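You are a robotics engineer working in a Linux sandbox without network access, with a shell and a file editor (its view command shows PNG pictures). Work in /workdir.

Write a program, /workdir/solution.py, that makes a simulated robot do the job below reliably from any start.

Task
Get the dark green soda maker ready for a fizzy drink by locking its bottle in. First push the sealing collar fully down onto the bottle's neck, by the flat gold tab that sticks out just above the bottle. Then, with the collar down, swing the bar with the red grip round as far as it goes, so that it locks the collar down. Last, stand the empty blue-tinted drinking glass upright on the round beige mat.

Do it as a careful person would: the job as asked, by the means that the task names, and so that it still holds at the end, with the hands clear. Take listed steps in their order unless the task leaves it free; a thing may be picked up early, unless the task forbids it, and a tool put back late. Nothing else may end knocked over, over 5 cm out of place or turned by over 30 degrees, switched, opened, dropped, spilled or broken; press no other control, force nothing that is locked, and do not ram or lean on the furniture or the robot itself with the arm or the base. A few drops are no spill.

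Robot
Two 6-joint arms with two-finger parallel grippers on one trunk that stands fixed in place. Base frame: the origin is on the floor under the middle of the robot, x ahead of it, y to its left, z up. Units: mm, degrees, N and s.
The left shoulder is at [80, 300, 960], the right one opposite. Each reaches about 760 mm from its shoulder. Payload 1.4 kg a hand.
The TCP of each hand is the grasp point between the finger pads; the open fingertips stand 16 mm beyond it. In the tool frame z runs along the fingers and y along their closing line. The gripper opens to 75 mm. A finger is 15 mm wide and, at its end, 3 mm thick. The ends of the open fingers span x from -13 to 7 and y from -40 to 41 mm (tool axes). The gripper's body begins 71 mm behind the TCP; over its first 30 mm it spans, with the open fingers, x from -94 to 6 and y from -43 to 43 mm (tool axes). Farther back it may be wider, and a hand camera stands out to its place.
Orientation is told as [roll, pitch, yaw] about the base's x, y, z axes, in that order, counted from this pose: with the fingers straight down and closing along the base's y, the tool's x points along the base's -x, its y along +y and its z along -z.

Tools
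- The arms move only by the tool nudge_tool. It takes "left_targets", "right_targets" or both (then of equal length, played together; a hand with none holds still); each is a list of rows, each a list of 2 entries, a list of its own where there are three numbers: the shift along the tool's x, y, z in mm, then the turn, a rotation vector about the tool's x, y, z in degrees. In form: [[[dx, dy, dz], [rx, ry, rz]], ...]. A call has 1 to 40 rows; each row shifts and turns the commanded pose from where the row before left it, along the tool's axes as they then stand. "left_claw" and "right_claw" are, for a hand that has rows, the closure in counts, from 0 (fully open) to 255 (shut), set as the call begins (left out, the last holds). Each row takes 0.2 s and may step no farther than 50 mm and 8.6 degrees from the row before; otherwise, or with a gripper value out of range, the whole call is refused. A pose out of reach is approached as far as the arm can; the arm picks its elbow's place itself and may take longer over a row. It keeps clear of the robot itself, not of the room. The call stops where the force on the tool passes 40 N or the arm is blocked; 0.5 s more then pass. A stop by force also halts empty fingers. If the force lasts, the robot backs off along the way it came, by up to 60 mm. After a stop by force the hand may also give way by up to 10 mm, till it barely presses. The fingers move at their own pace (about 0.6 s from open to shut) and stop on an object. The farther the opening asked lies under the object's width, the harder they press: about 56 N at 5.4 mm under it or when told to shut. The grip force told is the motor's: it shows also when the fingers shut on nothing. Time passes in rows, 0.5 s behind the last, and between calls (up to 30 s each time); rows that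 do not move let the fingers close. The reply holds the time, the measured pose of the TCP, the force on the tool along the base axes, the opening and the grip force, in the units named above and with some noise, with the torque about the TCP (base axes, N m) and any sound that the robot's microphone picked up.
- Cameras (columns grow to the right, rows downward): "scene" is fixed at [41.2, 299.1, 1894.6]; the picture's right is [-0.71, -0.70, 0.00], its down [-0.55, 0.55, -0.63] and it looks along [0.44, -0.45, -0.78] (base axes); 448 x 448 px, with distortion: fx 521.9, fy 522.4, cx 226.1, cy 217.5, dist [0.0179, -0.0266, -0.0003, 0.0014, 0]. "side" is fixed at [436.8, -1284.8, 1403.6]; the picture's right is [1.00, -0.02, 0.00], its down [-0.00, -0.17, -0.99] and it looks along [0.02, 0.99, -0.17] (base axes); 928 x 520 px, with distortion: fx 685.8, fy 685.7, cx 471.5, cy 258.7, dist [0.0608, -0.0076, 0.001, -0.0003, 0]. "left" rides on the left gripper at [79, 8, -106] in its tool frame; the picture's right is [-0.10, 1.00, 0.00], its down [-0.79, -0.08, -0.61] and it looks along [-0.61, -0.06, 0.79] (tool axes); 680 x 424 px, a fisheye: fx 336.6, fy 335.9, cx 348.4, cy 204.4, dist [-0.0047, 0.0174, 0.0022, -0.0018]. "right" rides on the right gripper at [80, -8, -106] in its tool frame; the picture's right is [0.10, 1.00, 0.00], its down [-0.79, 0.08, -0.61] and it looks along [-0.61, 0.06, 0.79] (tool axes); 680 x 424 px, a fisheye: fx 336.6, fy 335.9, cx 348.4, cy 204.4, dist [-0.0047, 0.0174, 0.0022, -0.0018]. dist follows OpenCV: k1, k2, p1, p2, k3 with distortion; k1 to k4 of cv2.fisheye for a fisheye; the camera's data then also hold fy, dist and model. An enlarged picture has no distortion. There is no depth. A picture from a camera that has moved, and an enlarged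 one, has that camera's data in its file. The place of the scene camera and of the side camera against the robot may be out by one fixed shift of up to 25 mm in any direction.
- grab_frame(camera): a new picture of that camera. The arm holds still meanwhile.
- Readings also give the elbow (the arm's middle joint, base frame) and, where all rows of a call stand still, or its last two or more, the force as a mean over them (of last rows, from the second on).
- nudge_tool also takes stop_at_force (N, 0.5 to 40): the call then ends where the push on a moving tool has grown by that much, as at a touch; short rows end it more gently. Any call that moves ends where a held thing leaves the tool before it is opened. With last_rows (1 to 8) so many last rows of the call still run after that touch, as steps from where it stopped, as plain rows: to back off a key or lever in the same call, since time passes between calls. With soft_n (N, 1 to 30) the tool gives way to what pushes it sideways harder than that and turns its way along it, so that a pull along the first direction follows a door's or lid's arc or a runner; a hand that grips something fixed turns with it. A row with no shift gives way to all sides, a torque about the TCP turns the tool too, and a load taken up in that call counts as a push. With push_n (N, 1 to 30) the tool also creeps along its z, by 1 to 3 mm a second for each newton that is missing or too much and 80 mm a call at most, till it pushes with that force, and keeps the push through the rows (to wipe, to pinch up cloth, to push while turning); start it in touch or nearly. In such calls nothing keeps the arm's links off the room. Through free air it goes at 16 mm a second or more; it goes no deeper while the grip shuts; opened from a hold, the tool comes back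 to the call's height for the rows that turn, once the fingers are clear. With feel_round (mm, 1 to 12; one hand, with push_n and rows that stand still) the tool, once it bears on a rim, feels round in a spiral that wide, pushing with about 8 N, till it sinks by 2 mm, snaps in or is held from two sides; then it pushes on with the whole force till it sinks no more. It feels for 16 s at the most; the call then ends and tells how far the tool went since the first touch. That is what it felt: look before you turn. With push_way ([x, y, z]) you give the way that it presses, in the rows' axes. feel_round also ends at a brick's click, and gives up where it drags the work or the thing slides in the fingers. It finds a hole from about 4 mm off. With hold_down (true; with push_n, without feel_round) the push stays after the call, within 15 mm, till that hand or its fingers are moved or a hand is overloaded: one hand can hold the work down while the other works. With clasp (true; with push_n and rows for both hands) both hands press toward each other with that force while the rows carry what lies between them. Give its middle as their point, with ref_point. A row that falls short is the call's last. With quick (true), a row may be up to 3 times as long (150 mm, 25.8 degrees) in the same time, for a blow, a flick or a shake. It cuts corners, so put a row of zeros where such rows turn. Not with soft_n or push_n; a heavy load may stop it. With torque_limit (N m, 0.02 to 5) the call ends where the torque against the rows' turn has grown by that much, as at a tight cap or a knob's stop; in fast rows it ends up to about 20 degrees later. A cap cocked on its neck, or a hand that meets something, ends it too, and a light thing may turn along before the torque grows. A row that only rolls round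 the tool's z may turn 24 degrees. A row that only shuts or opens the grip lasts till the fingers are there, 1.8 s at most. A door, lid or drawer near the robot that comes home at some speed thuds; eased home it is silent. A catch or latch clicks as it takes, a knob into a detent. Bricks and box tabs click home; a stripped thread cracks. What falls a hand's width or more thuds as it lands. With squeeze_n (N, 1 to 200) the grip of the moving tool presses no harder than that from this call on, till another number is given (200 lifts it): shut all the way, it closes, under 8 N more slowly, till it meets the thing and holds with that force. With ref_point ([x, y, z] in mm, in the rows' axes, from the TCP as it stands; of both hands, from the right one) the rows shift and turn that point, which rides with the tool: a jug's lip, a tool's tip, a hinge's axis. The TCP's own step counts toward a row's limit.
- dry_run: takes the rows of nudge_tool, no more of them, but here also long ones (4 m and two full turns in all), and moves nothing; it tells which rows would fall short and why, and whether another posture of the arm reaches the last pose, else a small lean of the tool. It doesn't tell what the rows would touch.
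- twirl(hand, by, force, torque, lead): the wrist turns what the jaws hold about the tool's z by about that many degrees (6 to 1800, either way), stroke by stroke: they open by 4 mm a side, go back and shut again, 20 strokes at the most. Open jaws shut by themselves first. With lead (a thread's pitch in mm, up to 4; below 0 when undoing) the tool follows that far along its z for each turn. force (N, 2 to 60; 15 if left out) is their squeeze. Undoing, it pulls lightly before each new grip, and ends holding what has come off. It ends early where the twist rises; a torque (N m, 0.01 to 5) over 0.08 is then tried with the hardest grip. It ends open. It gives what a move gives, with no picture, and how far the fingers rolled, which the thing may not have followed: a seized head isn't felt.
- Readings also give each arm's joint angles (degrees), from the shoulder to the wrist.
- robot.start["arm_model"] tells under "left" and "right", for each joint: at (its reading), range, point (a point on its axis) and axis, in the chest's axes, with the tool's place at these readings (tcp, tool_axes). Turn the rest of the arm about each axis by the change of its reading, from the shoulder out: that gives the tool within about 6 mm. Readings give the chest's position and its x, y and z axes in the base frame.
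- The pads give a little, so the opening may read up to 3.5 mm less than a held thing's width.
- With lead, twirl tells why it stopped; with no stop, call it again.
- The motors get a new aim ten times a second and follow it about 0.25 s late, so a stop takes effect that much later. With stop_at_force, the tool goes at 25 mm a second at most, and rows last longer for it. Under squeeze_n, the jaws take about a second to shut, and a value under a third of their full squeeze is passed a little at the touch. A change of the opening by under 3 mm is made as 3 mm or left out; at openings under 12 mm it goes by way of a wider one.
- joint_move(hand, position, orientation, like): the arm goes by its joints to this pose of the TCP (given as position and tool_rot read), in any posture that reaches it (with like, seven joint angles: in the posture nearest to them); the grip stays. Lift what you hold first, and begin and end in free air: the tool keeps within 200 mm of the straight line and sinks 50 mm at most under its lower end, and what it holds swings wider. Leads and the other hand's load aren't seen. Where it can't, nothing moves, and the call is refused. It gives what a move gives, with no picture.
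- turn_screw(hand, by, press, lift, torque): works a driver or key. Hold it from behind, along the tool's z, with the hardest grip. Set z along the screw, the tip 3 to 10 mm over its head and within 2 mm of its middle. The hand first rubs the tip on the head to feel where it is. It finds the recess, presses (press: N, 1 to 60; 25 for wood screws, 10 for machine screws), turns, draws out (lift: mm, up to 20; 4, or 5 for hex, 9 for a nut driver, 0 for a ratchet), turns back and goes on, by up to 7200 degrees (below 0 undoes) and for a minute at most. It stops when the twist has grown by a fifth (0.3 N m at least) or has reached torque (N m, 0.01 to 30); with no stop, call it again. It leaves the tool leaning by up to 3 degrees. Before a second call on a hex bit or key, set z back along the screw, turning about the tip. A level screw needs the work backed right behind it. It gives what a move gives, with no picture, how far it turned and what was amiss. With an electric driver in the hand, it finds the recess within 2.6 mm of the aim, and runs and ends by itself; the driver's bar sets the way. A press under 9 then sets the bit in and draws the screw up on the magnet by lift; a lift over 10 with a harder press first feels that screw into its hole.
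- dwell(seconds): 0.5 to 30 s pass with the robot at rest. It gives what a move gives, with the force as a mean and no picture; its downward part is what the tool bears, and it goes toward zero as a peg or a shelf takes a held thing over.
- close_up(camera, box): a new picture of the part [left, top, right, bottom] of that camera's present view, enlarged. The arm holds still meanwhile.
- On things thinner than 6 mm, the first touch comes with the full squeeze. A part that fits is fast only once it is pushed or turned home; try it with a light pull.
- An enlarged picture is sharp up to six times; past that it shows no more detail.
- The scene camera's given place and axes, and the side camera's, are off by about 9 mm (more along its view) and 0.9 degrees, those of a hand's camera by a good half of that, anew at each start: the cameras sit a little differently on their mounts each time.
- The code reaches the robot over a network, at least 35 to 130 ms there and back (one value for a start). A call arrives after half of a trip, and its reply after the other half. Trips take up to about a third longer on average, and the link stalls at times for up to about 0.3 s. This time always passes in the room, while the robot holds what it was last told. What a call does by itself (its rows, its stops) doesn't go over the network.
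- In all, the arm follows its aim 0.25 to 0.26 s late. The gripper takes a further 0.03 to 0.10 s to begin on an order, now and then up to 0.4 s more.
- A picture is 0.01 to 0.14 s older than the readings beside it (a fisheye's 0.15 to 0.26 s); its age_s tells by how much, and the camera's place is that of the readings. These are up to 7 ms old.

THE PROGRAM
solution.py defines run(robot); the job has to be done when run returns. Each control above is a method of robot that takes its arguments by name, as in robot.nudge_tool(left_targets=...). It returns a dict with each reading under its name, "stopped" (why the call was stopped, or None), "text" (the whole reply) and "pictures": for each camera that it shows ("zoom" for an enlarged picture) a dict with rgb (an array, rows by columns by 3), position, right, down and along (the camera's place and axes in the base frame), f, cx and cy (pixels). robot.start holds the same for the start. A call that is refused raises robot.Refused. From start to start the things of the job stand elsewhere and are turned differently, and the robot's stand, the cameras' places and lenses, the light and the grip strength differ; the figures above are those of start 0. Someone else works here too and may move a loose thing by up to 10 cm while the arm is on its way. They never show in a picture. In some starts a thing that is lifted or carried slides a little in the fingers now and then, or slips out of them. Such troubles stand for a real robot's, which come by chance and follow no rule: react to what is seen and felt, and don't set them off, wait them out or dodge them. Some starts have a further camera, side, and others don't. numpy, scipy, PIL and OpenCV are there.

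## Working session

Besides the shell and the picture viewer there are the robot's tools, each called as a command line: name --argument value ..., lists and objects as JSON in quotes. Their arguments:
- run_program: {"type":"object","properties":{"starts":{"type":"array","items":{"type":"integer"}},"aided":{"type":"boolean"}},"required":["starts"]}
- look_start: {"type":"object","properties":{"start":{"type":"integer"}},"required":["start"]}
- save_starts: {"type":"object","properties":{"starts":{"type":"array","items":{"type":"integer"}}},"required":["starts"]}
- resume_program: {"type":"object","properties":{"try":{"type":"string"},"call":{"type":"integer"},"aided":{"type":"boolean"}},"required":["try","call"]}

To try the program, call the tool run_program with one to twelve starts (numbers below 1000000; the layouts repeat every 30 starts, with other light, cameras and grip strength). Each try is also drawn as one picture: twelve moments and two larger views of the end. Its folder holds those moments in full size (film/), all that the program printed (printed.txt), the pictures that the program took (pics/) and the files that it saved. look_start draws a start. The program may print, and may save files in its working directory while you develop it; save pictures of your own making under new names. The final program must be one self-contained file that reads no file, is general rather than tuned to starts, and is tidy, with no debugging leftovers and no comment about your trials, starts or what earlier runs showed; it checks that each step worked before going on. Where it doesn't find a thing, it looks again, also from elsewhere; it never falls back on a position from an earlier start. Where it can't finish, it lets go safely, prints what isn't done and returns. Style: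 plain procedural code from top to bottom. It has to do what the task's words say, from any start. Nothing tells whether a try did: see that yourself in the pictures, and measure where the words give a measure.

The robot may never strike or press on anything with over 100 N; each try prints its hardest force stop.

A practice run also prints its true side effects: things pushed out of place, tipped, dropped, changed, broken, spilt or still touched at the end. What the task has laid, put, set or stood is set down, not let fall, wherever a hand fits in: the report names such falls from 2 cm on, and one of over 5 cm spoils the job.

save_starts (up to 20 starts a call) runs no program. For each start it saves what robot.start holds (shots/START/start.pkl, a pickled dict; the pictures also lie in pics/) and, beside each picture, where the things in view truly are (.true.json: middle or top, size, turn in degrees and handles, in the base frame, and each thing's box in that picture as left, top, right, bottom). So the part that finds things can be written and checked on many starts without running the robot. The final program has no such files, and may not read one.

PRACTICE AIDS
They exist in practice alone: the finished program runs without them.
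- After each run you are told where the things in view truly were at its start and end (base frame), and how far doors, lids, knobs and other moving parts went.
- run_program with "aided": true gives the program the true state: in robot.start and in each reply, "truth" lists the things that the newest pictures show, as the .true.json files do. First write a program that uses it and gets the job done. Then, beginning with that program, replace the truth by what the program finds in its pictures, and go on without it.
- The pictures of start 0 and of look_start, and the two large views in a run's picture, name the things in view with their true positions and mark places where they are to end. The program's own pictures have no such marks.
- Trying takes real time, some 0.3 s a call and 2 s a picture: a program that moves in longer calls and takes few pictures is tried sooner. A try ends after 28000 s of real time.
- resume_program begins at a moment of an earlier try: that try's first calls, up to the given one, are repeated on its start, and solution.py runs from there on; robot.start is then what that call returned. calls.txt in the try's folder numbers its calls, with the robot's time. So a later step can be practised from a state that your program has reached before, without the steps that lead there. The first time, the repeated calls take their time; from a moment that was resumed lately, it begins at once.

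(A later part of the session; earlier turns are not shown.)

```bash
cd /workdir && cat src/c_vision.py src/d_move.py
```

```text
# ---------------------------------------------------------------- pictures

def project(view, points):
    c = (points - view["position"]) @ np.array([view["right"], view["down"], view["along"]]).T
    x, y, z = np.moveaxis(c.astype(np.float32), -1, 0)
    k = [float(value) for value in view.get("dist", np.zeros(5))]
    if view.get("model") == "fisheye":
        r = np.hypot(x, y) + 1e-6
        angle = np.arctan2(r, z)
        a2 = np.minimum(angle * angle, 2)
        scale = angle * (1 + a2 * (k[0] + a2 * (k[1] + a2 * (k[2] + a2 * k[3])))) / r
        x, y = x * scale, y * scale
    else:
        x, y = x / np.maximum(z, 1), y / np.maximum(z, 1)
        r2 = np.minimum(x * x + y * y, 1)
        scale = 1 + r2 * (k[0] + r2 * (k[1] + r2 * k[4]))
        x, y = x * scale, y * scale
    return np.stack([view["cx"] + view["f"] * x, view["cy"] + view.get("fy", view["f"]) * y], -1)


def sample(view, layer, points):
    """A layer's values where a two-dimensional array of points is seen; NaN where it is hidden."""
    pixels = np.clip(project(view, points), -9, 9999).astype(np.float32)
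    return cv2.remap(view[layer], pixels, None, cv2.INTER_LINEAR, borderValue=(np.nan,) * 3)


def make_view(picture, pivot, hidden=None):
    """A picture with one layer for each colour that is looked for. Tilt errors turn it about pivot."""
    view = dict(picture, pivot=pivot)
    view["smooth"] = cv2.GaussianBlur(picture["rgb"].astype(np.float32), (0, 0), 0.7)
    r, g, b = np.moveaxis(np.log(cv2.GaussianBlur(view["smooth"], (0, 0), 0.6) + 4), -1, 0)
    warm, yellow = r - g, g - b
    woody = (yellow > 0.2) & (warm > 0.08) & (g > 3.2)
    layers = {"green": ramp(yellow - warm, 0.1, 0.4) * ramp(warm, 0.2, 0.05) * ramp(yellow, 0.0, 0.15),
              "red": ramp(warm - 0.5 * yellow, 0.45, 0.8) * ramp(r, 3.0, 3.6),
              "gold": ramp(yellow, 0.2, 0.38) * ramp(warm, 0.0, 0.12) * ramp(warm - yellow, 0.1, -0.05) * ramp(g, 3, 3.7),
              "beige": np.where(woody, -warm / 0.11, np.nan),
              "tinted": ramp(warm, 0.35, -0.25),
              "pale": np.log(view["smooth"][..., 2] + 25) / 0.6,
              "dark": -np.log(view["smooth"][..., 0] + 40) / 0.4}
    for name, layer in layers.items():
        view[name] = (layer if hidden is None else np.where(hidden, np.nan, layer)).astype(np.float32)
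    return view


def tilted(view, tilt):
    rotation = turn(tilt)
    axes = {name: rotation @ view[name] for name in ("right", "down", "along")}
    return dict(view, position=view["pivot"] + rotation @ (view["position"] - view["pivot"]), **axes)


def own_hand_mask(picture, tcp, axes, width):
    """Pixels of a hand's camera that show the hand itself."""
    finger = np.vstack([FINGER_CONTOUR, [[-85, 0, -55], [8, 0, -72], [8, 28, -72], [-85, 28, -72]]]) + width / 2 * Y
    body = np.array([[x, y, -68] for x in (-90, 0, 10, 35) for y in (-45, -20, 0, 20, 45)])
    mask = np.zeros(picture["rgb"].shape[:2], np.uint8)
    for cloud in (finger, finger * [1, -1, 1], body):
        pixels = project(picture, tcp + cloud @ axes.T)
        cv2.fillConvexPoly(mask, cv2.convexHull(np.round(pixels).astype(np.int32)), 1)
    return cv2.dilate(mask, np.ones((3, 3), np.uint8)) > 0


def balls_mask(picture, centres, radii):
    mask = np.zeros(picture["rgb"].shape[:2], np.uint8)
    depths = (centres - picture["position"]) @ picture["along"]
    for (u, v), depth, radius in zip(project(picture, centres), depths, radii):
        if depth > 100:
            cv2.circle(mask, (int(u), int(v)), int(picture["f"] * radius / depth), 1, -1)
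    return mask > 0


# ---------------------------------------------------------------- outlines
# An outline is a list of edges: what a thing shows to an eye, as points with outward directions.

def edge(name, layer, points, tangents, outward, eye, weight=1.0, ridge=0.0):
    """The layer is high inside the edge, or, with a ridge, along a line of that half-width."""
    across = unit(np.cross(tangents, points - eye))
    across *= np.where((across * outward).sum(-1) < 0, -1, 1)[:, None]
    return {"name": name, "layer": layer, "points": points, "across": across, "weight": weight,
            "ridge": ridge, "moves": np.zeros((len(points), 3, 3))}


def ring(name, layer, centre, radius, count, eye, **more):
    spokes = heading(np.arange(count) * 360 / count)
    return edge(name, layer, centre + radius * spokes, np.cross(UP, spokes), spokes, eye, **more)


def mat_outline(state, eye):
    return [ring("mat", "beige", state[FOOT] + 0.6 * MAT_HEIGHT * UP, MAT_RADIUS, 72, eye)]


def glass_outline(state, eye):
    foot = state[FOOT]
    spread = np.degrees(np.arccos(min(GLASS_RADIUS / (length((eye - foot)[:2]) + 1e-6), 1)))
    spokes = np.repeat(heading(bearing(eye - foot) + np.array([spread, -spread])), 12, 0)
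    walls = GLASS_HEIGHT * UP + (GLASS_RADIUS - GLASS_FOOT_RADIUS) * spokes
    points = foot + GLASS_FOOT_RADIUS * spokes + np.tile(np.linspace(0.15, 0.92, 12), 2)[:, None] * walls
    return [ring("rim", "pale", foot + (GLASS_HEIGHT - 1) * UP, GLASS_RADIUS - 1.2, 48, eye, weight=2.0, ridge=2.0),
            ring("bottom", "pale", foot + 10 * UP, GLASS_FOOT_RADIUS - 3.5, 24, eye, weight=0.5, ridge=2.0),
            edge("walls", "tinted", points, walls, spokes, eye)]


def silhouette(cloud, eye, count):
    """Evenly spaced points on the contour of a convex cloud, and the contour's direction at each."""
    ahead = unit(cloud.mean(0) - eye)
    side = unit(np.cross(ahead, UP + 0.1 * X))
    rays = cloud - eye
    flat = np.stack([rays @ side, rays @ np.cross(ahead, side)], 1) / (rays @ ahead)[:, None]
    hull = cv2.convexHull((1000 * flat).astype(np.float32), returnPoints=False)[:, 0]
    hull = np.append(hull, hull[0])
    run_up = np.r_[0, np.cumsum(length(np.diff(flat[hull], axis=0)))]
    at = np.interp((np.arange(count) + 0.5) / count * run_up[-1], run_up, np.arange(len(hull)))
    first, second = cloud[hull[at.astype(int)]], cloud[hull[at.astype(int) + 1]]
    return first + (at % 1)[:, None] * (second - first), second - first


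def maker_outline(state, eye):
    heights = np.linspace(-0.995, 0.995, 200)
    ball = heading(137.508 * np.arange(200)) * np.sqrt(1 - heights ** 2)[:, None] + np.outer(heights, UP)
    parts, edges = maker_parts(state), []
    for name, layer, count, weight in (("head", "green", 70, 2.0), ("tab", "gold", 40, 1.0), ("grip", "red", 24, 1.0),
                                       ("button", "gold", 20, 0.5), ("foot", "green", 40, 0.7)):
        low, high, rounding = parts[name]
        cloud = on_maker(state, np.where(ball > 0, high - rounding, low + rounding) + rounding * ball)
        points, tangents = silhouette(cloud, eye, count)
        sight_lines = points[:, None] + unit(eye - points)[:, None] * np.arange(0, 200, 7.0)[:, None]
        shown = maker_distance(state, sight_lines).min(1) > -0.9
        if shown.any():
            points = points[shown]
            part = edge(name, layer, points, tangents[shown], points - cloud.mean(0), eye, weight * shown.mean())
            part["moves"][:, 0] = np.radians(np.cross(UP, points - state[FOOT]))
            part["moves"][:, 1] = -UP * (name == "tab")
            part["moves"][:, 2] = np.radians(np.cross(points - on_maker(state, BAR_PIVOT), UP)) * (name == "grip")
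            edges.append(part)
    return edges


def finger_outline(tcp, axes, width, eye):
    counts = (6, 6, 5, 3, 8, 8, 6)
    points = np.vstack([np.linspace(a, b, n + 2)[1:-1] for a, b, n in zip(FINGER_CONTOUR, FINGER_CONTOUR[1:], counts)])
    tangents = np.repeat(np.diff(FINGER_CONTOUR, axis=0), counts, 0)
    edges = []
    for side in (1, -1):
        placed = tcp + ((points + width / 2 * Y) * [1, side, 1]) @ axes.T
        along = (tangents * [1, side, 1]) @ axes.T
        edges.append(edge(side, "dark", placed, along, side * np.cross(along, placed - eye), eye))
    return edges


# ---------------------------------------------------------------- finding outlines in pictures

def contrast(view, part, points, across, gap):
    """How much the picture looks like this edge at these points, from -1 to 1."""
    inner, outer = (sample(view, part["layer"], points + sign * gap * across) for sign in (-1, 1))
    if part["ridge"]:
        flanks = 0.7 * np.maximum(inner, outer) + 0.3 * np.minimum(inner, outer)
        return np.clip(sample(view, part["layer"], points) - flanks, 0, 1)
    return np.clip(inner - outer, -1, 1)


def scan(view, outline, state, shifts, step):
    """The best match among shifted copies of an outline, as (score, state)."""
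    view = tilted(view, state[TILT])
    pixel = length(state[FOOT] - view["position"]) / view["f"]
    scores, weights = np.zeros(len(shifts)), 1e-6
    for part in outline(state, view["position"]):
        gap = part["ridge"] + max(0.7 * step, 1.5 * pixel)
        for first in range(0, len(shifts), 10000):
            batch = slice(first, first + 10000)
            match = contrast(view, part, part["points"][::2] + shifts[batch, None], part["across"][::2], gap)
            scores[batch] += part["weight"] * np.nan_to_num(match).mean(1)
        weights += part["weight"]
    return scores.max() / weights, state + np.r_[shifts[scores.argmax()], np.zeros(6)]


def grid(spans, steps):
    lines = [step * np.arange(-(span // step), span // step + 1) for span, step in zip(spans, steps)]
    return np.stack(np.meshgrid(*lines), -1).reshape(-1, 3)


def edge_offsets(view, part, reach):
    """For each point of an edge: pixels to the best match across it, its contrast, and a pixel's size."""
    pixel = length(part["points"] - view["position"]) / view["f"]
    across = (part["across"] * pixel[:, None])[:, None]
    offsets = np.linspace(-reach, reach, 41)
    points = part["points"][:, None] + offsets[:, None] * across
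    strength = contrast(view, part, points, across, (2.5 + part["ridge"] / pixel)[:, None, None])
    if part["ridge"]:
        core = 0.5 * part["ridge"] * part["across"][:, None]
        sharp = np.exp(sum(sample(view, part["layer"], points + sign * core) for sign in (-1, 1)))
    else:
        sharp = length(sample(view, "smooth", points + 0.7 * across) - sample(view, "smooth", points - 0.7 * across))
        sharp = np.sqrt(sharp + 2)
    best = np.nan_to_num(strength * sharp * (1 - 0.3 * (offsets / reach) ** 2)).argmax(1)
    found = np.nan_to_num(strength[np.arange(len(best)), best])
    return offsets[best], np.where(np.isnan(strength[:, 20]), np.nan, found), pixel


def fit(view, outline, state, mean, covariance, reach=8.0):
    """Pull an outline onto the picture's edges, weighed against what was known before."""
    known = np.linalg.inv(covariance)
    for reach in np.geomspace(max(reach, 4), 3, 7):
        seen = tilted(view, state[TILT])
        rows, offsets, strengths, shown, matched = [], [], [], {}, {}
        for part in outline(state, seen["position"]):
            offset, strength, pixel = edge_offsets(seen, part, reach)
            across = part["across"]
            swing = np.radians(np.cross(across, part["points"] - view["pivot"]))
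            rows.append(np.hstack([across, swing, np.einsum("nij,nj->ni", part["moves"], across)]) / pixel[:, None])
            offsets.append(offset)
            strengths.append(strength)
            shown[part["name"]] = np.isfinite(strength).mean()
            matched[part["name"]] = ((strength > 0.3) & (np.abs(offset) < 2)).mean()
        rows, offsets, strengths = np.vstack(rows), np.concatenate(offsets), np.concatenate(strengths)
        change = np.zeros(9)
        for tolerance in (reach, reach / 2, reach / 3):
            weights = 0.25 * ramp(np.nan_to_num(strengths), 0.15, 0.5) / (1 + ((offsets - rows @ change) / tolerance) ** 2)
            information = known + rows.T @ (weights[:, None] * rows)
            change = np.linalg.solve(information, known @ (mean - state) + rows.T @ (weights * offsets))
        state = state + change
    hits = ((strengths > 0.3) & (np.abs(offsets) < 2)).sum()
    return {"state": state, "covariance": np.linalg.inv(information), "shown": shown, "matched": matched,
            "quality": hits / max(np.isfinite(strengths).sum(), 0.5 * len(strengths))}


def spread(place, height, tilt, yaw=0.01, collar=0.01, bar=0.01):
    return np.diag(np.square([place, place, height, tilt, tilt, tilt, yaw, collar, bar]))


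def standing_at(place):
    return np.r_[place[:2], WORKTOP, np.zeros(6)]


def sweep(view, outline, step, template):
    """The likeliest places of a thing on the whole worktop, best first."""
    shifts, found = grid((60, 60, 0), (step, step, 1)), []
    height, width = view["rgb"].shape[:2]
    for centre in grid((240, 720, 0), (120, 120, 1)) + [600, 0, WORKTOP]:
        u, v = project(view, centre + 50 * UP)
        if -40 < u < width + 40 and -40 < v < height + 40:
            found.append(scan(view, outline, np.r_[centre, template[3:]], shifts, step))
    best = []
    for score, state in sorted(found, key=lambda item: -item[0]):
        if score > 0.1 and all(length(state[FOOT] - other[FOOT]) > 30 for other in best):
            best.append(state)
    return best[:3]


THINGS = {"soda maker": (maker_outline, 8.0), "glass": (glass_outline, 3.0), "mat": (mat_outline, 5.0)}


def convincing(thing, found):
    """Whether enough of the thing's outline was matched to believe it."""
    shown, matched = found["shown"], found["matched"]
    if thing == "glass":
        return found["quality"] > 0.55 and matched["rim"] > max(0.35, 0.6 * shown["rim"])
    return found["quality"] > (0.8 if thing == "mat" else 0.55)


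def locate(view, thing, belief, span):
    """The thing within span of where it is believed to be, or None."""
    outline, step = THINGS[thing]
    mean = belief["state"]
    step = min(step, span / 3)
    facing = turn(UP, bearing(mean[FOOT] - view["position"]))
    shifts = grid((span, span, min(span, 36)), (2 * step, step, step)) @ facing.T
    start = scan(view, outline, mean, shifts, step)[1]
    reach = 1.5 * step * view["f"] / length(mean[FOOT] - view["position"])
    found = fit(view, outline, start, mean, belief["covariance"], reach)
    return found if convincing(thing, found) else None


# ---------------------------------------------------------------- moving the arms

def pose(job, hand):
    rotation = Rotation.from_euler("xyz", job["reply"][hand + "_tool_rot"], degrees=True).as_matrix()
    return np.array(job["reply"][hand + "_position"], float), rotation @ FINGERS_DOWN


def joints(job, hand):
    return inverse(hand, *pose(job, hand))


def opening(job, hand):
    return job["reply"][hand + "_grip_width"]


def other(hand):
    return "right" if hand == "left" else "left"


def play(job, hand, path, pace=30.0, rest=1, **options):
    """Command the arm through these joint angles, pace mm a row. False if the call was stopped."""
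    arm, rows = job[hand], []
    for goal in path:
        start = arm["command"]
        (here, axes, _), (there, goal_axes, _) = forward(hand, start), forward(hand, goal)
        swing = max(length(turn_vector(axes.T @ goal_axes)), np.abs(goal - start).max())
        count = int(max(length(there - here) / pace, swing / 5)) + 1
        for q in np.linspace(start, goal, count + 1)[1:]:
            there, next_axes, _ = forward(hand, q)
            rows.append([((there - here) @ axes).tolist(), turn_vector(axes.T @ next_axes).tolist()])
            here, axes = there, next_axes
        arm["command"] = goal
    rows += [[[0.0] * 3, [0.0] * 3]] * rest
    for first in range(0, len(rows), 40):
        job["reply"] = reply = job["robot"].nudge_tool(**{hand + "_targets": rows[first:first + 40]}, **options)
        if reply["stopped"] or "out of reach" in reply["text"]:
            arm.update(command=joints(job, hand), anchored=False)
            return False
    return True


def grip(job, hand, width, squeeze=200):
    claw = int(np.clip(round(255 * (1 - width / 75)), 0, 255))
    play(job, hand, [], rest=3 if width else 6, squeeze_n=squeeze, **{hand + "_claw": claw})


def anchor(job, hand):
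    """Rows count from the commanded pose, so make that pose a known one."""
    if not job[hand]["anchored"]:
        q = np.clip(joints(job, hand), JOINT_LOW + 2, JOINT_HIGH - 2)
        tcp, axes, _ = forward(hand, q)
        angles = Rotation.from_matrix(axes @ FINGERS_DOWN).as_euler("xyz", degrees=True)
        try:
            job["reply"] = job["robot"].joint_move(hand=hand, position=tcp.tolist(), orientation=angles.tolist())
            job[hand].update(command=q, anchored=not job["reply"]["stopped"])
        except job["robot"].Refused:
            job[hand]["command"] = joints(job, hand)


def settle(job, hand, goal, tolerance):
    """Friction leaves each joint a little short; add what is missing to the command."""
    for _ in range(3):
        miss = (forward(hand, goal)[0] - pose(job, hand)[0]) @ pose(job, hand)[1]
        if length(miss * [0.5, 1, 0.5]) < tolerance:
            break
        command = job[hand]["command"] + np.clip(goal - joints(job, hand), -1.5, 1.5)
        if not play(job, hand, [np.clip(command, JOINT_LOW + 1, JOINT_HIGH - 1)]):
            return False
    return True


def line(hand, start, tcp, axes):
    """Joint angles along the straight way of the tool from start to a pose."""
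    here, here_axes, _ = forward(hand, start)
    swing = turn_vector(here_axes.T @ axes)
    shares = np.linspace(0, 1, int(max(length(tcp - here) / 20, length(swing) / 5)) + 2)[1:]
    return [inverse(hand, here + share * (tcp - here), here_axes @ turn(swing, share)) for share in shares]


def slide(job, hand, tcp, axes, pace=15.0, tolerance=None, load=0.0):
    """Move the tool straight to a pose, bearing load newtons. False if the move was stopped."""
    path = line(hand, joints(job, hand), tcp, axes)
    commands = [np.clip(q + wind_up(hand, q, load * UP), JOINT_LOW + 1, JOINT_HIGH - 1) for q in path]
    return play(job, hand, commands, pace) and (tolerance is None or settle(job, hand, path[-1], tolerance))


def clearance(job, hand, q, mind_glass=True):
    """The least gap from the arm to the worktop, the soda maker, the other arm and the glass."""
    centres, radii = arm_balls(hand, q, 75)
    others, other_radii = arm_balls(other(hand), joints(job, other(hand)), 75)
    gaps = [centres[:, 2] - WORKTOP + np.where(centres[:, 0] < 270, 500, 0),
            (length(centres[:, None] - others) - other_radii).min(1)]
    if job["soda maker"] is not None:
        gaps.append(maker_distance(job["soda maker"], centres))
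    if mind_glass and job["glass"] is not None:
        offset = centres - job["glass"][FOOT]
        gaps.append(np.maximum(length(offset[:, :2]) - GLASS_RADIUS, offset[:, 2] - GLASS_HEIGHT))
    return (np.min(gaps, 0) - radii).min()


def drawn_in(hand, azimuth):
    """The posture with the hand close to its shoulder, above everything loose."""
    return inverse(hand, arm_base(hand) + 230 * heading(azimuth) + 180 * UP, tool_axes(azimuth, 48))


def travel(job, hand, goal, tolerance=None):
    """Bring the empty hand to a posture through free air, drawing it in on the way where that is needed."""
    anchor(job, hand)
    start = joints(job, hand)
    needed = min(35, clearance(job, hand, start) - 3, clearance(job, hand, goal) - 3)
    first, last = drawn_in(hand, start[0]), drawn_in(hand, goal[0])
    routes, best = ([goal], [first, goal], [last, goal], [first, last, goal]), None
    for route in routes:
        gap = min(clearance(job, hand, q) for a, b in zip([start] + route, route) for q in np.linspace(a, b, 14))
        if best is None or gap > best[0]:
            best = (gap, route)
        if gap >= needed:
            break
    if best[0] < min(needed, 0):
        raise RuntimeError(f"the {hand} arm has no free way")
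    if not play(job, hand, best[1]):
        raise RuntimeError(f"the {hand} arm was stopped on its way")
    if tolerance:
        settle(job, hand, goal, tolerance)


def draw_in(job, hand):
    travel(job, hand, drawn_in(hand, 10 * SIDE[hand]))
```

```bash
cd /workdir && cat src/e_look.py src/f_maker.py src/h_run.py src/z_debug.py
```

```text
# ---------------------------------------------------------------- looking

def calibrate_mount(job, hand, picture):
    """Tell from the open fingers in the picture how the hand's camera truly sits."""
    tcp, axes = pose(job, hand)
    view = make_view(picture, picture["position"])

    def outline(state, eye):
        return finger_outline(state[FOOT], axes, opening(job, hand), eye)

    mean = np.r_[tcp, np.zeros(6)]
    start = scan(view, outline, mean, grid((15, 15, 15), (1.5, 1.5, 1.5)), 1.5)[1]
    found = fit(view, outline, start, mean, spread(5, 5, 0.3), 5)
    if found["quality"] > max(job[hand]["mount quality"], 0.45):
        job[hand].update({"mount quality": found["quality"], "mount shift": (tcp - found["state"][FOOT]) @ axes,
                          "mount tilt": found["state"][TILT] @ axes})


def hand_view(job, hand):
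    picture = job["robot"].grab_frame(camera=hand)["pictures"][hand]
    if job[hand]["mount quality"] < 0.7 and opening(job, hand) > 74:
        calibrate_mount(job, hand, picture)
    tcp, axes = pose(job, hand)
    position = picture["position"] + axes @ job[hand]["mount shift"]
    picture = tilted(dict(picture, position=position, pivot=position), axes @ job[hand]["mount tilt"])
    return make_view(picture, tcp, own_hand_mask(picture, tcp, axes, opening(job, hand)))


def fixed_view(job, camera, around=None, radius=0.0):
    """A picture of a fixed camera, or an enlarged part round a point, with the arms masked out."""
    if around is None:
        picture = job["robot"].grab_frame(camera=camera)["pictures"][camera]
    else:
        whole = job["robot"].start["pictures"][camera]
        point, size = around - job["camera shift"].get(camera, ZERO), np.array(whole["rgb"].shape[1::-1])
        half = min(radius * whole["f"] / length(point - whole["position"]), size.min() / 2)
        middle = np.clip(project(whole, point), half, size - half)
        box = [int(value) for value in np.r_[middle - half, middle + half]]
        picture = job["robot"].close_up(camera=camera, box=box)["pictures"]["zoom"]
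    picture = dict(picture, position=picture["position"] + job["camera shift"].get(camera, ZERO))
    arms = [balls_mask(picture, *arm_balls(hand, joints(job, hand), opening(job, hand))) for hand in SIDE]
    return make_view(picture, picture["position"], np.any(arms, 0))


def first_belief(job, hand, state, doubt, **more):
    """What a hand's camera may expect of a thing that it has not looked at yet."""
    state = state.copy()
    state[TILT] = pose(job, hand)[1] @ job[hand]["tilt"]
    return {"state": state, "covariance": spread(doubt, 7, 3, **more)}


def sight(job, hand, thing, belief, spans, view=None):
    """Look for a thing with a hand's camera, in ever wider spans round the believed place."""
    view = view or hand_view(job, hand)
    for span in spans:
        drift = spread(2.5 if span == spans[0] else span / 2, 2.5, 0.8)
        found = locate(view, thing, dict(belief, covariance=belief["covariance"] + drift), span)
        if found:
            job[hand]["tilt"] = found["state"][TILT] @ pose(job, hand)[1]
            return found
    return None


def search_view(view, thing, template, tilt_doubt):
    """The thing anywhere on the worktop in one picture, or None."""
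    outline, step = THINGS[thing]
    for state in sweep(view, outline, step, template):
        found = fit(view, outline, state, state, spread(20, 3 + 2 * tilt_doubt, tilt_doubt, yaw=15), 5)
        if convincing(thing, found):
            return np.r_[found["state"][:2], WORKTOP, ZERO, found["state"][YAW:]]
    return None


def search_fixed(job, thing):
    """Look for a thing with the fixed cameras: first where it last stood, then everywhere."""
    for camera in job["camera shift"]:
        outline, step = THINGS[thing]
        places = [] if job[thing] is None else [job[thing]]
        for attempt in range(2):
            for state in places:
                view = fixed_view(job, camera, state[FOOT] + 40 * UP, 150)
                found = locate(view, thing, {"state": state, "covariance": spread(40, 2, 0.05)}, 25)
                if found:
                    return standing_at(found["state"])
            places = sweep(fixed_view(job, camera), outline, step, np.zeros(9))[:2] if attempt == 0 else []
    return None


def search_by_hand(job, thing, hands):
    """Look over the worktop with the hands' cameras, from several postures."""
    for inward in (15, -10, 40):
        for hand in hands:
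            travel(job, hand, drawn_in(hand, -inward * SIDE[hand]) + [0, 0, -8, 18, 0, 0])
            view = hand_view(job, hand)
            axes = pose(job, hand)[1]
            for pitch in (0, 2, -2, 4, -4):
                template = np.r_[ZERO, axes @ (job[hand]["tilt"] + pitch * Y), ZERO]
                state = search_view(view, thing, template, 2.0)
                if state is not None:
                    return state
            draw_in(job, hand)
    return None


def find(job, thing, hands=("left", "right")):
    state = search_fixed(job, thing)
    if state is None:
        state = search_by_hand(job, thing, hands)
    if state is None:
        raise RuntimeError(f"the {thing} was not found")
    job[thing] = state
    return state[FOOT]


def find_maker(job):
    """Find the soda maker, and note where each fixed camera believes it to be."""
    for camera in ("scene", "side"):
        if camera in job["robot"].start["pictures"]:
            view = fixed_view(job, camera)
            for yaw in (0, 20, -20, 40, -40):
                state = search_view(view, "soda maker", np.r_[ZERO, ZERO, yaw, 0, 0], 0.1)
                if state is not None:
                    if job["soda maker"] is None:
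                        job["soda maker"] = state
                    job["camera shift"][camera] = job["soda maker"][FOOT] - state[FOOT]
                    break
    if job["soda maker"] is None:
        job["soda maker"] = search_by_hand(job, "soda maker", SIDE)
    if job["soda maker"] is None:
        raise RuntimeError("the soda maker was not found")
    job["camera shift"].setdefault("scene", ZERO)


# ---------------------------------------------------------------- the soda maker

def nearer_hand(point):
    return min(SIDE, key=lambda hand: length(point - arm_base(hand)))


def grip_point(state, angle):
    return on_maker(state, BAR_PIVOT + BAR_LENGTH * heading(BAR_REST - angle) + GRIP_HEIGHT * UP)


def reaching_axes(hand, point, dip, yaw=None):
    """Tool axes that point from the shoulder to a place, dipping as steeply as the arm allows up to dip."""
    yaw = bearing(point - arm_base(hand)) if yaw is None else yaw
    for dip in np.arange(dip, -1, -2.0):
        if joint_margin(inverse(hand, point, tool_axes(yaw, dip))) > 18:
            break
    return tool_axes(yaw, dip)


def sight_maker(job, hand, belief, spans):
    """Measure the maker with its collar and bar, wherever in their travel those two stand."""
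    view = hand_view(job, hand)
    loose = belief["covariance"] + spread(0, 0, 0, 0.3, 3, 8)
    found = sight(job, hand, "soda maker", dict(belief, covariance=loose), spans, view)
    if found is None:
        return None
    state = found["state"].copy()
    for index, values in ((BAR, np.linspace(0, BAR_SWING, 17)), (COLLAR, np.linspace(0, COLLAR_TRAVEL, 5))):
        trials = [np.where(np.arange(9) == index, value, state) for value in values]
        state = max(trials, key=lambda trial: scan(view, maker_outline, trial, ZERO[None], 3)[0])
    return fit(view, maker_outline, state, state, found["covariance"] + spread(1, 1, 0.3, 0.3, 3, 8), 6)


def view_maker(job, hand, belief=None):
    """Stand the open hand before the maker and measure it; from other places too if that fails."""
    for back, aside, up in ((110, 0, 25), (150, -30, 0), (150, 30, 40)) if belief is None else (
            (55, 0, 30), (110, 0, 25), (150, -30, 0)):
        state = job["soda maker"] if belief is None else belief["state"]
        spot = on_maker(state, TAB_SPOT + aside * Y)
        tcp = spot - back * heading(bearing(spot - arm_base(hand))) + up * UP
        travel(job, hand, inverse(hand, tcp, reaching_axes(hand, tcp, 16 if back < 100 else 26)))
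        if opening(job, hand) < 70:
            grip(job, hand, 75)
        if belief is None:
            found = sight_maker(job, hand, first_belief(job, hand, state, 25, yaw=1.0), (56, 120))
        else:
            found = sight_maker(job, hand, belief, (12, 56, 120))
        if found:
            return found
    raise RuntimeError("the soda maker could not be made out from close by")


def note_maker(job, found):
    """Take over the hand's measure of the maker, and bring the fixed cameras into line with it."""
    state = np.r_[found["state"][:2], WORKTOP, ZERO, found["state"][YAW:]]
    for camera, shift in job["camera shift"].items():
        job["camera shift"][camera] = shift + state[FOOT] - job["soda maker"][FOOT]
    job["soda maker"] = state


def press_tab(job, hand, state, most):
    """Set the shut fingertips on the tab and press harder and harder till the collar clicks home."""
    spot = on_maker(state, TAB_SPOT - state[COLLAR] * UP)
    axes = reaching_axes(hand, spot + 30 * UP, 16)
    touch = spot - axes @ FINGERTIP
    grip(job, hand, 0)
    slide(job, hand, touch + 14 * UP, axes, tolerance=2.5)
    slide(job, hand, touch - 3 * UP, axes, pace=6)
    q = inverse(hand, touch - 6 * UP, axes)
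    clicked = False
    for force in np.arange(6, most + 1, 3.0):
        command = np.clip(q + wind_up(hand, q, -force * UP), JOINT_LOW + 1, JOINT_HIGH - 1)
        if not play(job, hand, [command], pace=20) or clicked or length(pose(job, hand)[0] - touch) > 45:
            break
        clicked = "click" in job["reply"].get("heard", "")
    play(job, hand, [q], pace=35)
    slide(job, hand, touch + 20 * UP, axes)


def push_collar_down(job):
    hand = nearer_hand(on_maker(job["soda maker"], TAB_SPOT) - 20 * Y)
    found = view_maker(job, hand)
    note_maker(job, found)
    found = view_maker(job, hand, found)
    note_maker(job, found)
    for most in (27, 36, 36):
        press_tab(job, hand, found["state"], most)
        found = view_maker(job, hand, found)
        if found["state"][COLLAR] > 0.7 * COLLAR_TRAVEL:
            note_maker(job, found)
            return hand, found
    raise RuntimeError("the collar does not stay down")


def swing_grip(job, hand, belief, most):
    """Pinch the red grip and lead it along its arc, pushing harder where it holds back, up to its stop."""
    state = belief["state"]
    middle = grip_point(state, BAR_SWING / 2)
    yaw = np.clip(bearing(middle - arm_base(hand)), state[YAW] - 15, state[YAW] + 35)
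    axes = reaching_axes(hand, grip_point(state, 0) + 10 * UP, 14, yaw)
    hold = 3 * UP - 4 * axes[:, 2]
    travel(job, hand, inverse(hand, grip_point(state, state[BAR]) + hold - 45 * axes[:, 2], axes))
    belief = sight_maker(job, hand, belief, (12, 56)) or belief
    state = belief["state"]
    grip(job, hand, 36)
    slide(job, hand, grip_point(state, state[BAR]) + hold - 28 * axes[:, 2], axes, tolerance=1.5)
    slide(job, hand, grip_point(state, state[BAR]) + hold, axes, pace=8, tolerance=2)
    grip(job, hand, 0, squeeze=20)
    if 7 < opening(job, hand) < 20:
        pivot, angle, force = on_maker(state, BAR_PIVOT), state[BAR], 2.0
        for _ in range(24):
            goal = min(angle + 7, BAR_SWING + 2)
            q = inverse(hand, grip_point(state, goal) + hold, axes)
            push = force * heading(state[YAW] + BAR_REST - goal - 90)
            if not play(job, hand, [np.clip(q + wind_up(hand, q, push), JOINT_LOW + 1, JOINT_HIGH - 1)], pace=12):
                break
            reached = (state[YAW] + BAR_REST - bearing(pose(job, hand)[0] - hold - pivot) + 180) % 360 - 180
            if reached < angle + 3:
                if force >= most:
                    break
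                force += 3
            angle = reached
        play(job, hand, [inverse(hand, grip_point(state, min(angle, BAR_SWING + 2)) + hold, axes)], pace=25)
    grip(job, hand, 36)
    slide(job, hand, pose(job, hand)[0] - 45 * axes[:, 2] + 5 * UP, axes, pace=10)
    return belief


def lock_bar(job, hand, found):
    nearer = nearer_hand(grip_point(job["soda maker"], BAR_SWING / 2))
    if nearer != hand and length(grip_point(job["soda maker"], 0) - arm_base(hand)) > 660:
        draw_in(job, hand)
        hand = nearer
        found = view_maker(job, hand, view_maker(job, hand))
    for most in (14, 23, 29):
        found = view_maker(job, hand, swing_grip(job, hand, found, most))
        job["soda maker"][BAR] = found["state"][BAR]
        if found["state"][BAR] > BAR_SWING - 2:
            draw_in(job, hand)
            return
    raise RuntimeError("the bar does not go round to its stop")


# ---------------------------------------------------------------- the job

def run(robot):
    job = {"robot": robot, "reply": robot.start, "camera shift": {}, "soda maker": None, "glass": None, "mat": None}
    for hand in SIDE:
        job[hand] = {"command": joints(job, hand), "anchored": False, "tilt": ZERO,
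                     "mount quality": 0.0, "mount shift": ZERO, "mount tilt": ZERO}
        calibrate_mount(job, hand, robot.start["pictures"][hand])
    for hand in SIDE:
        anchor(job, hand)
        play(job, hand, [drawn_in(hand, job[hand]["command"][0]), drawn_in(hand, 10 * SIDE[hand])])
    find_maker(job)
    hand, found = push_collar_down(job)
    lock_bar(job, hand, found)
    print(find(job, "glass"), find(job, "mat"))


# ---- development wrapper
import pickle as _pk, sys as _sys, traceback as _tb
np.set_printoptions(precision=1, suppress=True, linewidth=200)
_LOG = []; _OUT = []; _JOB = {}
def _p(*a): _OUT.append(' '.join(str(x) for x in a))
def _tr(job):
    T = {t['name']: t for t in job['reply'].get('truth', [])}
    g = T.get('water glass'); o = ''
    if 'soda maker sealing collar' in T and not _JOB.get('g'): o += ' col %s' % T['soda maker sealing collar']['now']
    if 'soda maker lock bar' in T and not _JOB.get('g'): o += ' bar %s' % T['soda maker lock bar']['now']
    if g and _JOB.get('g'): o += ' G %s t%s z%s' % (np.array(g['centre'][:2]), g['tilt'], g['foot_top_z'][0])
    return o
def _who():
    return '/'.join(f.name for f in _tb.extract_stack()[:-2] if f.name in globals() and not f.name.startswith('_') and f.name != 'run')[-34:]
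_play = play
def _play2(job, hand, path, *a, **k):
    r = _play(job, hand, path, *a, **k); o = job['reply']; _JOB['g'] = job['glass'] is not None
    extra = [l for l in o['text'].split('\n') if not l.startswith(('left_', 'right_', 'time_s', 'chest')) and 'joints allow' not in l]
    _p(' mv', o['time_s'], _who(), hand[0], pose(job, hand)[0], 'dq', job[hand]['command'] - joints(job, hand), 'F', np.round(o[hand + '_contact_force']).astype(int), 'w', opening(job, hand), _tr(job), extra or '')
    return r
play = _play2
_mv = make_view
def _mv2(picture, pivot, hidden=None):
    v = _mv(picture, pivot, hidden); v['id'] = len(_LOG); _LOG.append(dict(pic=picture, pivot=pivot, hidden=hidden, fits=[])); return v
make_view = _mv2
_fit = fit
def _fit2(view, outline, state, mean, cov, reach=8.0):
    r = _fit(view, outline, state, mean, cov, reach)
    _LOG[view['id']]['fits'].append(dict(outline=outline.__name__, start=state, mean=mean, cov=cov, reach=reach, res=r, who=_who()))
    _p('FIT', view['id'], _who(), outline.__name__[:5], r['state'] if outline.__name__ != 'outline' else (r['state'] - mean)[:6], 'q %.2f' % r['quality'], ' '.join('%s %d/%d' % (k, 100 * r['matched'][k], 100 * r['shown'][k]) for k in r['shown']))
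    return r
fit = _fit2
_run = run
def run(robot):
    try: _run(robot)
    except Exception: _p(_tb.format_exc()); print(_tb.format_exc()[-500:])
    finally:
        _pk.dump(_LOG, open('log.pkl', 'wb')); open('log.txt', 'w').write('\n'.join(_OUT) + '\n')
```

```bash
cd /workdir && cat dev/kin.py dev/exp_lib.py dev/e1.py dev/lib.py dev/summ.py; ls runs runs/009*; cat shots/0/pics/*scene*.true.json | head -c 4000
```

```text
import numpy as np
from scipy.spatial.transform import Rotation

UP = np.array([0.0, 0.0, 1.0])
SIDE = {"left": 1.0, "right": -1.0}
UPPER_ARM, FOREARM, FOREARM_BEND, WRIST_LINK = 264.0, 252.2, 13.76, 74.0
WRIST_TO_TCP = np.array([44.0, 0.0, 166.3])
JOINT_LOW = np.array([-140.0, -88.0, 14.0, -88.0, -88.0, -118.0])
JOINT_HIGH = np.array([140.0, 118.0, 175.0, 88.0, 88.0, 118.0])
FINGERS_DOWN = np.diag([-1.0, 1.0, -1.0])

def unit(v):
    v = np.asarray(v, float)
    return v / np.linalg.norm(v, axis=-1, keepdims=True)

def turn(axis, degrees):
    return Rotation.from_rotvec(np.asarray(axis, float) * np.radians(degrees)).as_matrix()

def heading(degrees):
    return np.array([np.cos(np.radians(degrees)), np.sin(np.radians(degrees)), 0.0])

def tool_axes(yaw, dip, roll=0.0):
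    return turn(UP, yaw) @ turn([0, 1, 0], dip - 90) @ FINGERS_DOWN @ turn(UP, roll)

def arm_base(hand):
    return np.array([60.0, 300.0 * SIDE[hand], 960.0])

def forward(hand, q):
    out, across = heading(q[0]), heading(q[0] + 90)
    along = lambda a: out * np.sin(np.radians(a)) + UP * np.cos(np.radians(a))
    shoulder = arm_base(hand) + 20 * out
    elbow = shoulder + UPPER_ARM * along(q[1])
    wrist = elbow + FOREARM * along(q[1] + q[2] - FOREARM_BEND)
    knuckle = wrist + WRIST_LINK * along(q[1] + q[2] + q[3])
    R = tool_axes(q[0], q[1] + q[2] + q[3] - 90) @ turn([1, 0, 0], -q[4]) @ turn(UP, q[5])
    return knuckle + R @ WRIST_TO_TCP, R, np.array([shoulder, elbow, wrist, knuckle])

def inverse(hand, p, R):
    knuckle = p - R @ WRIST_TO_TCP - arm_base(hand)
    q0 = np.degrees(np.arctan2(knuckle[1], knuckle[0]))
    out, across = heading(q0), heading(q0 + 90)
    z = R[:, 2]
    q4 = np.degrees(np.arcsin(np.clip(z @ across, -1, 1)))
    lean = np.degrees(np.arctan2(z @ out, z[2])) % 360
    r = knuckle @ out - 20 - WRIST_LINK * np.sin(np.radians(lean))
    h = knuckle[2] - WRIST_LINK * np.cos(np.radians(lean))
    c = (r * r + h * h - UPPER_ARM ** 2 - FOREARM ** 2) / (2 * UPPER_ARM * FOREARM)
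    if abs(c) > 1:
        return None
    bend = np.arccos(c)
    q1 = np.degrees(np.arctan2(r, h) - np.arctan2(FOREARM * np.sin(bend), UPPER_ARM + FOREARM * c))
    q2 = np.degrees(bend) + FOREARM_BEND
    M = (tool_axes(q0, lean - 90) @ turn([1, 0, 0], -q4)).T @ R
    return np.array([q0, q1, q2, lean - q1 - q2, q4, np.degrees(np.arctan2(M[1, 0], M[0, 0]))])

def margin(q):
    return -99 if q is None else min((q - JOINT_LOW).min(), (JOINT_HIGH - q).min())

def pose_of(reply, hand):
    R = Rotation.from_euler("xyz", reply[hand + "_tool_rot"], degrees=True).as_matrix() @ FINGERS_DOWN
    return np.array(reply[hand + "_position"], float), R

def rpy(R):
    return Rotation.from_matrix(R @ FINGERS_DOWN).as_euler("xyz", degrees=True)

np.set_printoptions(precision=1,suppress=True,linewidth=170)
CMD={}
def TR(o): return {t['name']:t for t in o['truth']}
def show(o,h,tag=''):
    p,R=pose_of(o,h); T=TR(o) if 'truth' in o else {}
    e=p-CMD[h][0]; er=np.degrees(Rotation.from_matrix(R@CMD[h][1].T).as_rotvec())
    extra=[l for l in o['text'].split('\n') if not l.startswith(('left_','right_','time_s','chest')) and 'joints allow' not in l]
    print(tag,o['time_s'],h[0],p,'err',e,er,'F',o[h+'_contact_force'],'w',o[h+'_grip_width'],'col',T.get('soda maker sealing collar',{}).get('now'),'bar',T.get('soda maker lock bar',{}).get('now'),extra)
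def jm(robot,h,p,R):
    o=robot.joint_move(hand=h,position=[float(v) for v in p],orientation=[float(v) for v in rpy(R)]); CMD[h]=(np.array(p,float),R); return o
def rows_to(h,p,R,step=25,ang=6):
    p0,R0=CMD[h]; p=np.array(p,float)
    rv=Rotation.from_matrix(R0.T@R).as_rotvec()
    n=int(max(1,np.ceil(np.linalg.norm(p-p0)/step),np.ceil(np.degrees(np.linalg.norm(rv))/ang)))
    rows=[]
    for k in range(n):
        Rk=R0@Rotation.from_rotvec(rv*k/n).as_matrix()
        rows.append([(Rk.T@(p-p0)/n).tolist(),np.degrees(rv/n).tolist()])
    CMD[h]=(p,R)
    return rows
def go(robot,h,p,R=None,step=25,still=0,claw=None,**kw):
    rows=rows_to(h,p,CMD[h][1] if R is None else R,step)+[[[0,0,0],[0,0,0]]]*still
    if claw is not None: kw[h+'_claw']=claw
    return robot.nudge_tool(**{h+'_targets':rows},**kw)
def zoom(robot,cam,X,s):
    p=robot.start['pictures'][cam]; H,W=p['rgb'].shape[:2]
    d=X-p['position']; z=d@p['along']; u=p['cx']+p['f']*(d@p['right'])/z; v=p['cy']+p['f']*(d@p['down'])/z
    r=s*p['f']/z
    return robot.close_up(camera=cam,box=[int(max(0,u-r)),int(max(0,v-r)),int(min(W,u+r)),int(min(H,v+r))])
def jac(h,q,pt):
    f=lambda q:(lambda p,R,_:p+R@pt)(*forward(h,q))
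    return np.array([(f(q+d*0.01)-f(q-d*0.01))/np.radians(0.02) for d in np.eye(6)]).T/1000
def qerr(o,h):
    a=inverse(h,*pose_of(o,h)); b=inverse(h,*CMD[h])
    return a,(b-a if a is not None and b is not None else None)
KP=np.array([80,80,80,6,6,6.])
import pickle
LOG=[]
def snap(robot,o,h,tag):
    g=robot.grab_frame(camera=h)
    LOG.append(dict(tag=tag,hand=h,pic=g['pictures'][h],reply={k:v for k,v in o.items() if k not in('pictures',)}))
def zsnap(robot,o,cam,X,s,tag):
    g=zoom(robot,cam,X,s)
    LOG.append(dict(tag=tag,hand=cam,pic=g['pictures']['zoom'],reply={k:v for k,v in o.items() if k not in('pictures',)}))
def dump(): pickle.dump(LOG,open('log.pkl','wb')); print('\n'*3000)
KP=np.array([80,80,80,10,10,10.])
def loaded(h,p,R,F,pt):
    q=inverse(h,p,R); return forward(h,q+np.degrees(jac(h,q,pt).T@F/KP))[:2]
def gl(o):
    g=TR(o)['water glass']; return (g['centre'],g['yaw'],g['tilt'],g['foot_top_z'])
def run(robot):
    o=robot.start; h='left'
    jm(robot,h,[380,250,1130],tool_axes(-8,50)); robot.grab_frame(camera=h)
    for dip,d,sq,sgn in ((50,25,30,1),(35,20,30,-1),(35,20,200,1),(22,14,200,1)):
        G=np.array(TR(o)['water glass']['centre']); G[2]=1040
        R=tool_axes(-8,dip); s=d/np.tan(np.radians(dip))
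        tip=G+sgn*31*heading(82)+(s/2-4)*heading(-8)-d*UP; p=tip-R@[7,0,16]
        go(robot,h,p+50*UP,R,claw=150)
        o=go(robot,h,p,R,step=8); show(o,h,'rim %d'%dip); print(gl(o))
        o=go(robot,h,p,R,claw=255,squeeze_n=sq,still=6); print(o[h+'_grip_width'],o[h+'_grip_force'],gl(o))
        pt=R.T@(G-p)
        o=go(robot,h,*loaded(h,p+25*UP,R,3*UP,pt),step=8); print(np.array(o[h+'_position'])-p,o[h+'_tool_rot'],o[h+'_grip_width'],gl(o),qerr(o,h)[1])
        o=go(robot,h,*loaded(h,p+25*UP+[-60,0,0],R,3*UP,pt),step=15); o=go(robot,h,*loaded(h,p+25*UP,R,3*UP,pt),step=15); o=robot.dwell(seconds=5);print(np.array(o[h+'_position'])-p,o[h+'_tool_rot'],o[h+'_grip_width'],gl(o),qerr(o,h)[1])
        snap(robot,o,h,'held'); zsnap(robot,o,'scene',G+[0,0,-20],110,'held')
        o=go(robot,h,p,R,step=6); print(gl(o))
        o=go(robot,h,p,R,claw=150,still=4); o=go(robot,h,p+60*UP,R,step=10); print(gl(o))
    for e in (0,3,-3,6,-6):
        G=np.array(TR(o)['water glass']['centre']); G[2]=1020; R=tool_axes(-8,15); p=G+e*heading(82)
        if e==0: go(robot,h,p-80*heading(-8)+60*UP,R,claw=0)
        o=go(robot,h,p-70*heading(-8),R,claw=0); print('OUT',e,gl(o))
        o=go(robot,h,p,R,step=6); print(np.array(o[h+'_position'])-p,gl(o))
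        o=go(robot,h,p,R,claw=255,squeeze_n=25,still=6); print(o[h+'_grip_width'],gl(o))
        o=go(robot,h,*loaded(h,p+25*UP,R,3*UP,np.zeros(3)),step=8); print(np.array(o[h+'_position'])-p,o[h+'_grip_width'],gl(o),qerr(o,h)[1])
        o=go(robot,h,p,R,step=6);o=go(robot,h,p,R,claw=0,still=4);o=go(robot,h,p-70*heading(-8),R,step=6); print(gl(o))
    dump()
import glob,pickle,json
exec(''.join(open(f).read() for f in sorted(glob.glob('/workdir/src/[a-y]_*.py'))))
from cam import tile
from summ import truth
np.set_printoptions(precision=1,suppress=True,linewidth=170)
def pose_of(reply, hand):
    return np.array(reply[hand + "_position"], float), Rotation.from_euler("xyz", reply[hand + "_tool_rot"], degrees=True).as_matrix() @ FINGERS_DOWN
def draw(im,view,outline,state,col=(0,255,255),k=1):
    v=tilted(view,state[TILT])
    for p in outline(state,v['position']):
        for a in project(v,p['points']): cv2.circle(im,tuple(np.round(a*k+(k-1)/2).astype(int).tolist()),1,col,-1)
    return im
def feet(T):
    o=np.array(T['soda maker sealing collar']['centre'])+[19,0,0]
    return {k:np.r_[a[:2],935.] for k,a in(('maker',o),('glass',T['water glass']['centre']),('mat',T['round table mat']['centre']))}
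import pickle,json,glob,sys
import numpy as np
def truth(i):
    T={}
    for f in glob.glob(f'shots/{i}/pics/*.true.json'):
        for t in json.load(open(f))['things']: T[t['name']]=t
    return T
if __name__=='__main__':
  for i in range(30):
    s=pickle.load(open(f'shots/{i}/start.pkl','rb')); T=truth(i)
    E={'centre':None,'yaw':None,'size':None,'handles':[None],'shut_open':None,'pivot':None,'axis':None,'now':None}
    m=T.get('soda maker',E);c=T.get('soda maker sealing collar',E);b=T.get('soda maker lock bar',E);g=T.get('water glass',E);t=T.get('round table mat',E)
    print(i,len(s['pictures']),'M',m['centre'],m['yaw'],'tab',c['handles'][0],c['shut_open'],'bar',b['handles'][0],b['pivot'],b['shut_open'],b['now'])
    print('   G',g['centre'],g['size'],'mat',t['centre'],t['size'],'L',s['left_position'],'R',s['right_position'],'cam',s['pictures']['scene']['position'],s['pictures']['scene']['f'], s['pictures']['side']['position'] if 'side' in s['pictures'] else None)
runs:
003_start14
003_start19
004_start0
005_start0
006_start0
006_start22
007_start0
008_start0
009_start3

runs/009_start3:
calls.txt
film
film.png
log.pkl
log.txt
pics
printed.txt
solution.py
{"time_s": 0.0, "things": [{"name": "soda maker sealing collar", "centre": [611.0, 100.0, 1187.0], "handles": [[560.0, 100.0, 1189.0]], "moves": "slides", "axis": [0.0, 0.0, -1.0], "now": 0.3, "shut_open": [0.0, 8.0], "box": [49, 217, 92, 251]}, {"name": "soda maker lock bar", "centre": [624.0, 41.0, 1194.0], "handles": [[591.0, 14.0, 1210.0]], "moves": "turns", "axis": [0.0, 0.0, -1.0], "pivot": [668.0, 78.0, 1191.0], "now": 0.0, "shut_open": [0.0, 40.0], "box": [80, 185, 113, 204]}, {"name": "water glass", "centre": [557.0, 224.0, 988.0], "size": [74.0, 70.0, 105.0], "yaw": 16.0, "tilt": 0, "foot_top_z": [935.0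, 1040.0], "box": [16, 313, 71, 371]}, {"name": "round table mat", "centre": [507.0, -129.0, 937.0], "size": [150.0, 150.0, 5.0], "yaw": 95.0, "tilt": 0, "foot_top_z": [935.0, 940.0], "box": [172, 233, 241, 292]}, {"name": "back ring switch", "centre": [472.0, 335.0, 944.0], "handles": [[472.0, 335.0, 947.0]], "moves": "turns", "axis": [0.0, 1.0, 0.0], "pivot": [473.0, 335.0, 940.0], "now": -8.0, "shut_open": [-8.0, 8.0]}, {"name": "back ring plus button", "centre": [473.0, 367.0, 941.0], "handles": [[473.0, 367.0, 942.0]], "moves": "slides", "axis": [0.0, 0.0, -1.0], "now": -0.0, "shut_open": [0.0, 2.0], "box": [1, 438, 16, 449]}, {"name": "back ring minus button", "centre": [473.0, 427.0, 941.0], "handles": [[473.0, 427.0, 942.0]], "moves": "slides", "axis": [0.0, 0.0, -1.0], "now": -0.0, "shut_open": [0.0, 2.0]}, {"name": "front ring plus button", "centre": [473.0, 517.0, 941.0], "handles": [[473.0, 517.0, 942.0]], "moves": "slides", "axis": [0.0, 0.0, -1.0], "now": -0.0, "shut_open": [0.0, 2.0]}, {"name": "front ring minus button", "centre": [473.0, 577.0, 941.0], "handles": [[473.0, 577.0, 942.0]], "moves": "slides", "axis": [0.0, 0.0, -1.0], "now": -0.0, "shut_open": [0.0, 2.0]}, {"name": "front ring switch", "centre": [472.0, 609.0, 944.0], "handles": [[472.0, 609.0, 947.0]], "moves": "turns", "axis": [0.0, 1.0, 0.0], "pivot": [473.0, 609.0, 940.0], "now": -8.0, "shut_open": [-8.0, 8.0]}, {"name": "soda bottle", "centre": [630.0, 100.0, 1062.0], "size": [80.0, 80.0, 218.0], "yaw": -90.0, "tilt": 0, "foot_top_z": [953.0, 1171.0], "box": [44, 232, 102, 305]}, {"name": "cutlery drawer", "centre": [533.0, 440.0, 756.0], "handles": [[348.0, 450.0, 845.0]], "moves": "slides", "axis": [-1.0, 0.0, 0.0], "now": 0.0, "shut_open": [0.0, 377.0], "box": [122, 412, 164, 449]},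 {"name": "soda maker", "centre": [673.0, 100.0, 1092.0], "size": [124.0, 205.0, 315.0], "yaw": -90.0, "tilt": 0, "foot_top_z": [935.0, 1250.0], "box": [-5, 143, 125, 328]}, {"name": "soda maker gas button", "centre": [640.0, 100.0, 1253.0], "handles": [[640.0, 100.0, 1257.0]], "moves": "slides", "axis": [0.0, 0.0, -1.0], "now": -0.0, "shut_open": [0.0, 2.0], "box": [22, 173, 58, 201]}]}
```

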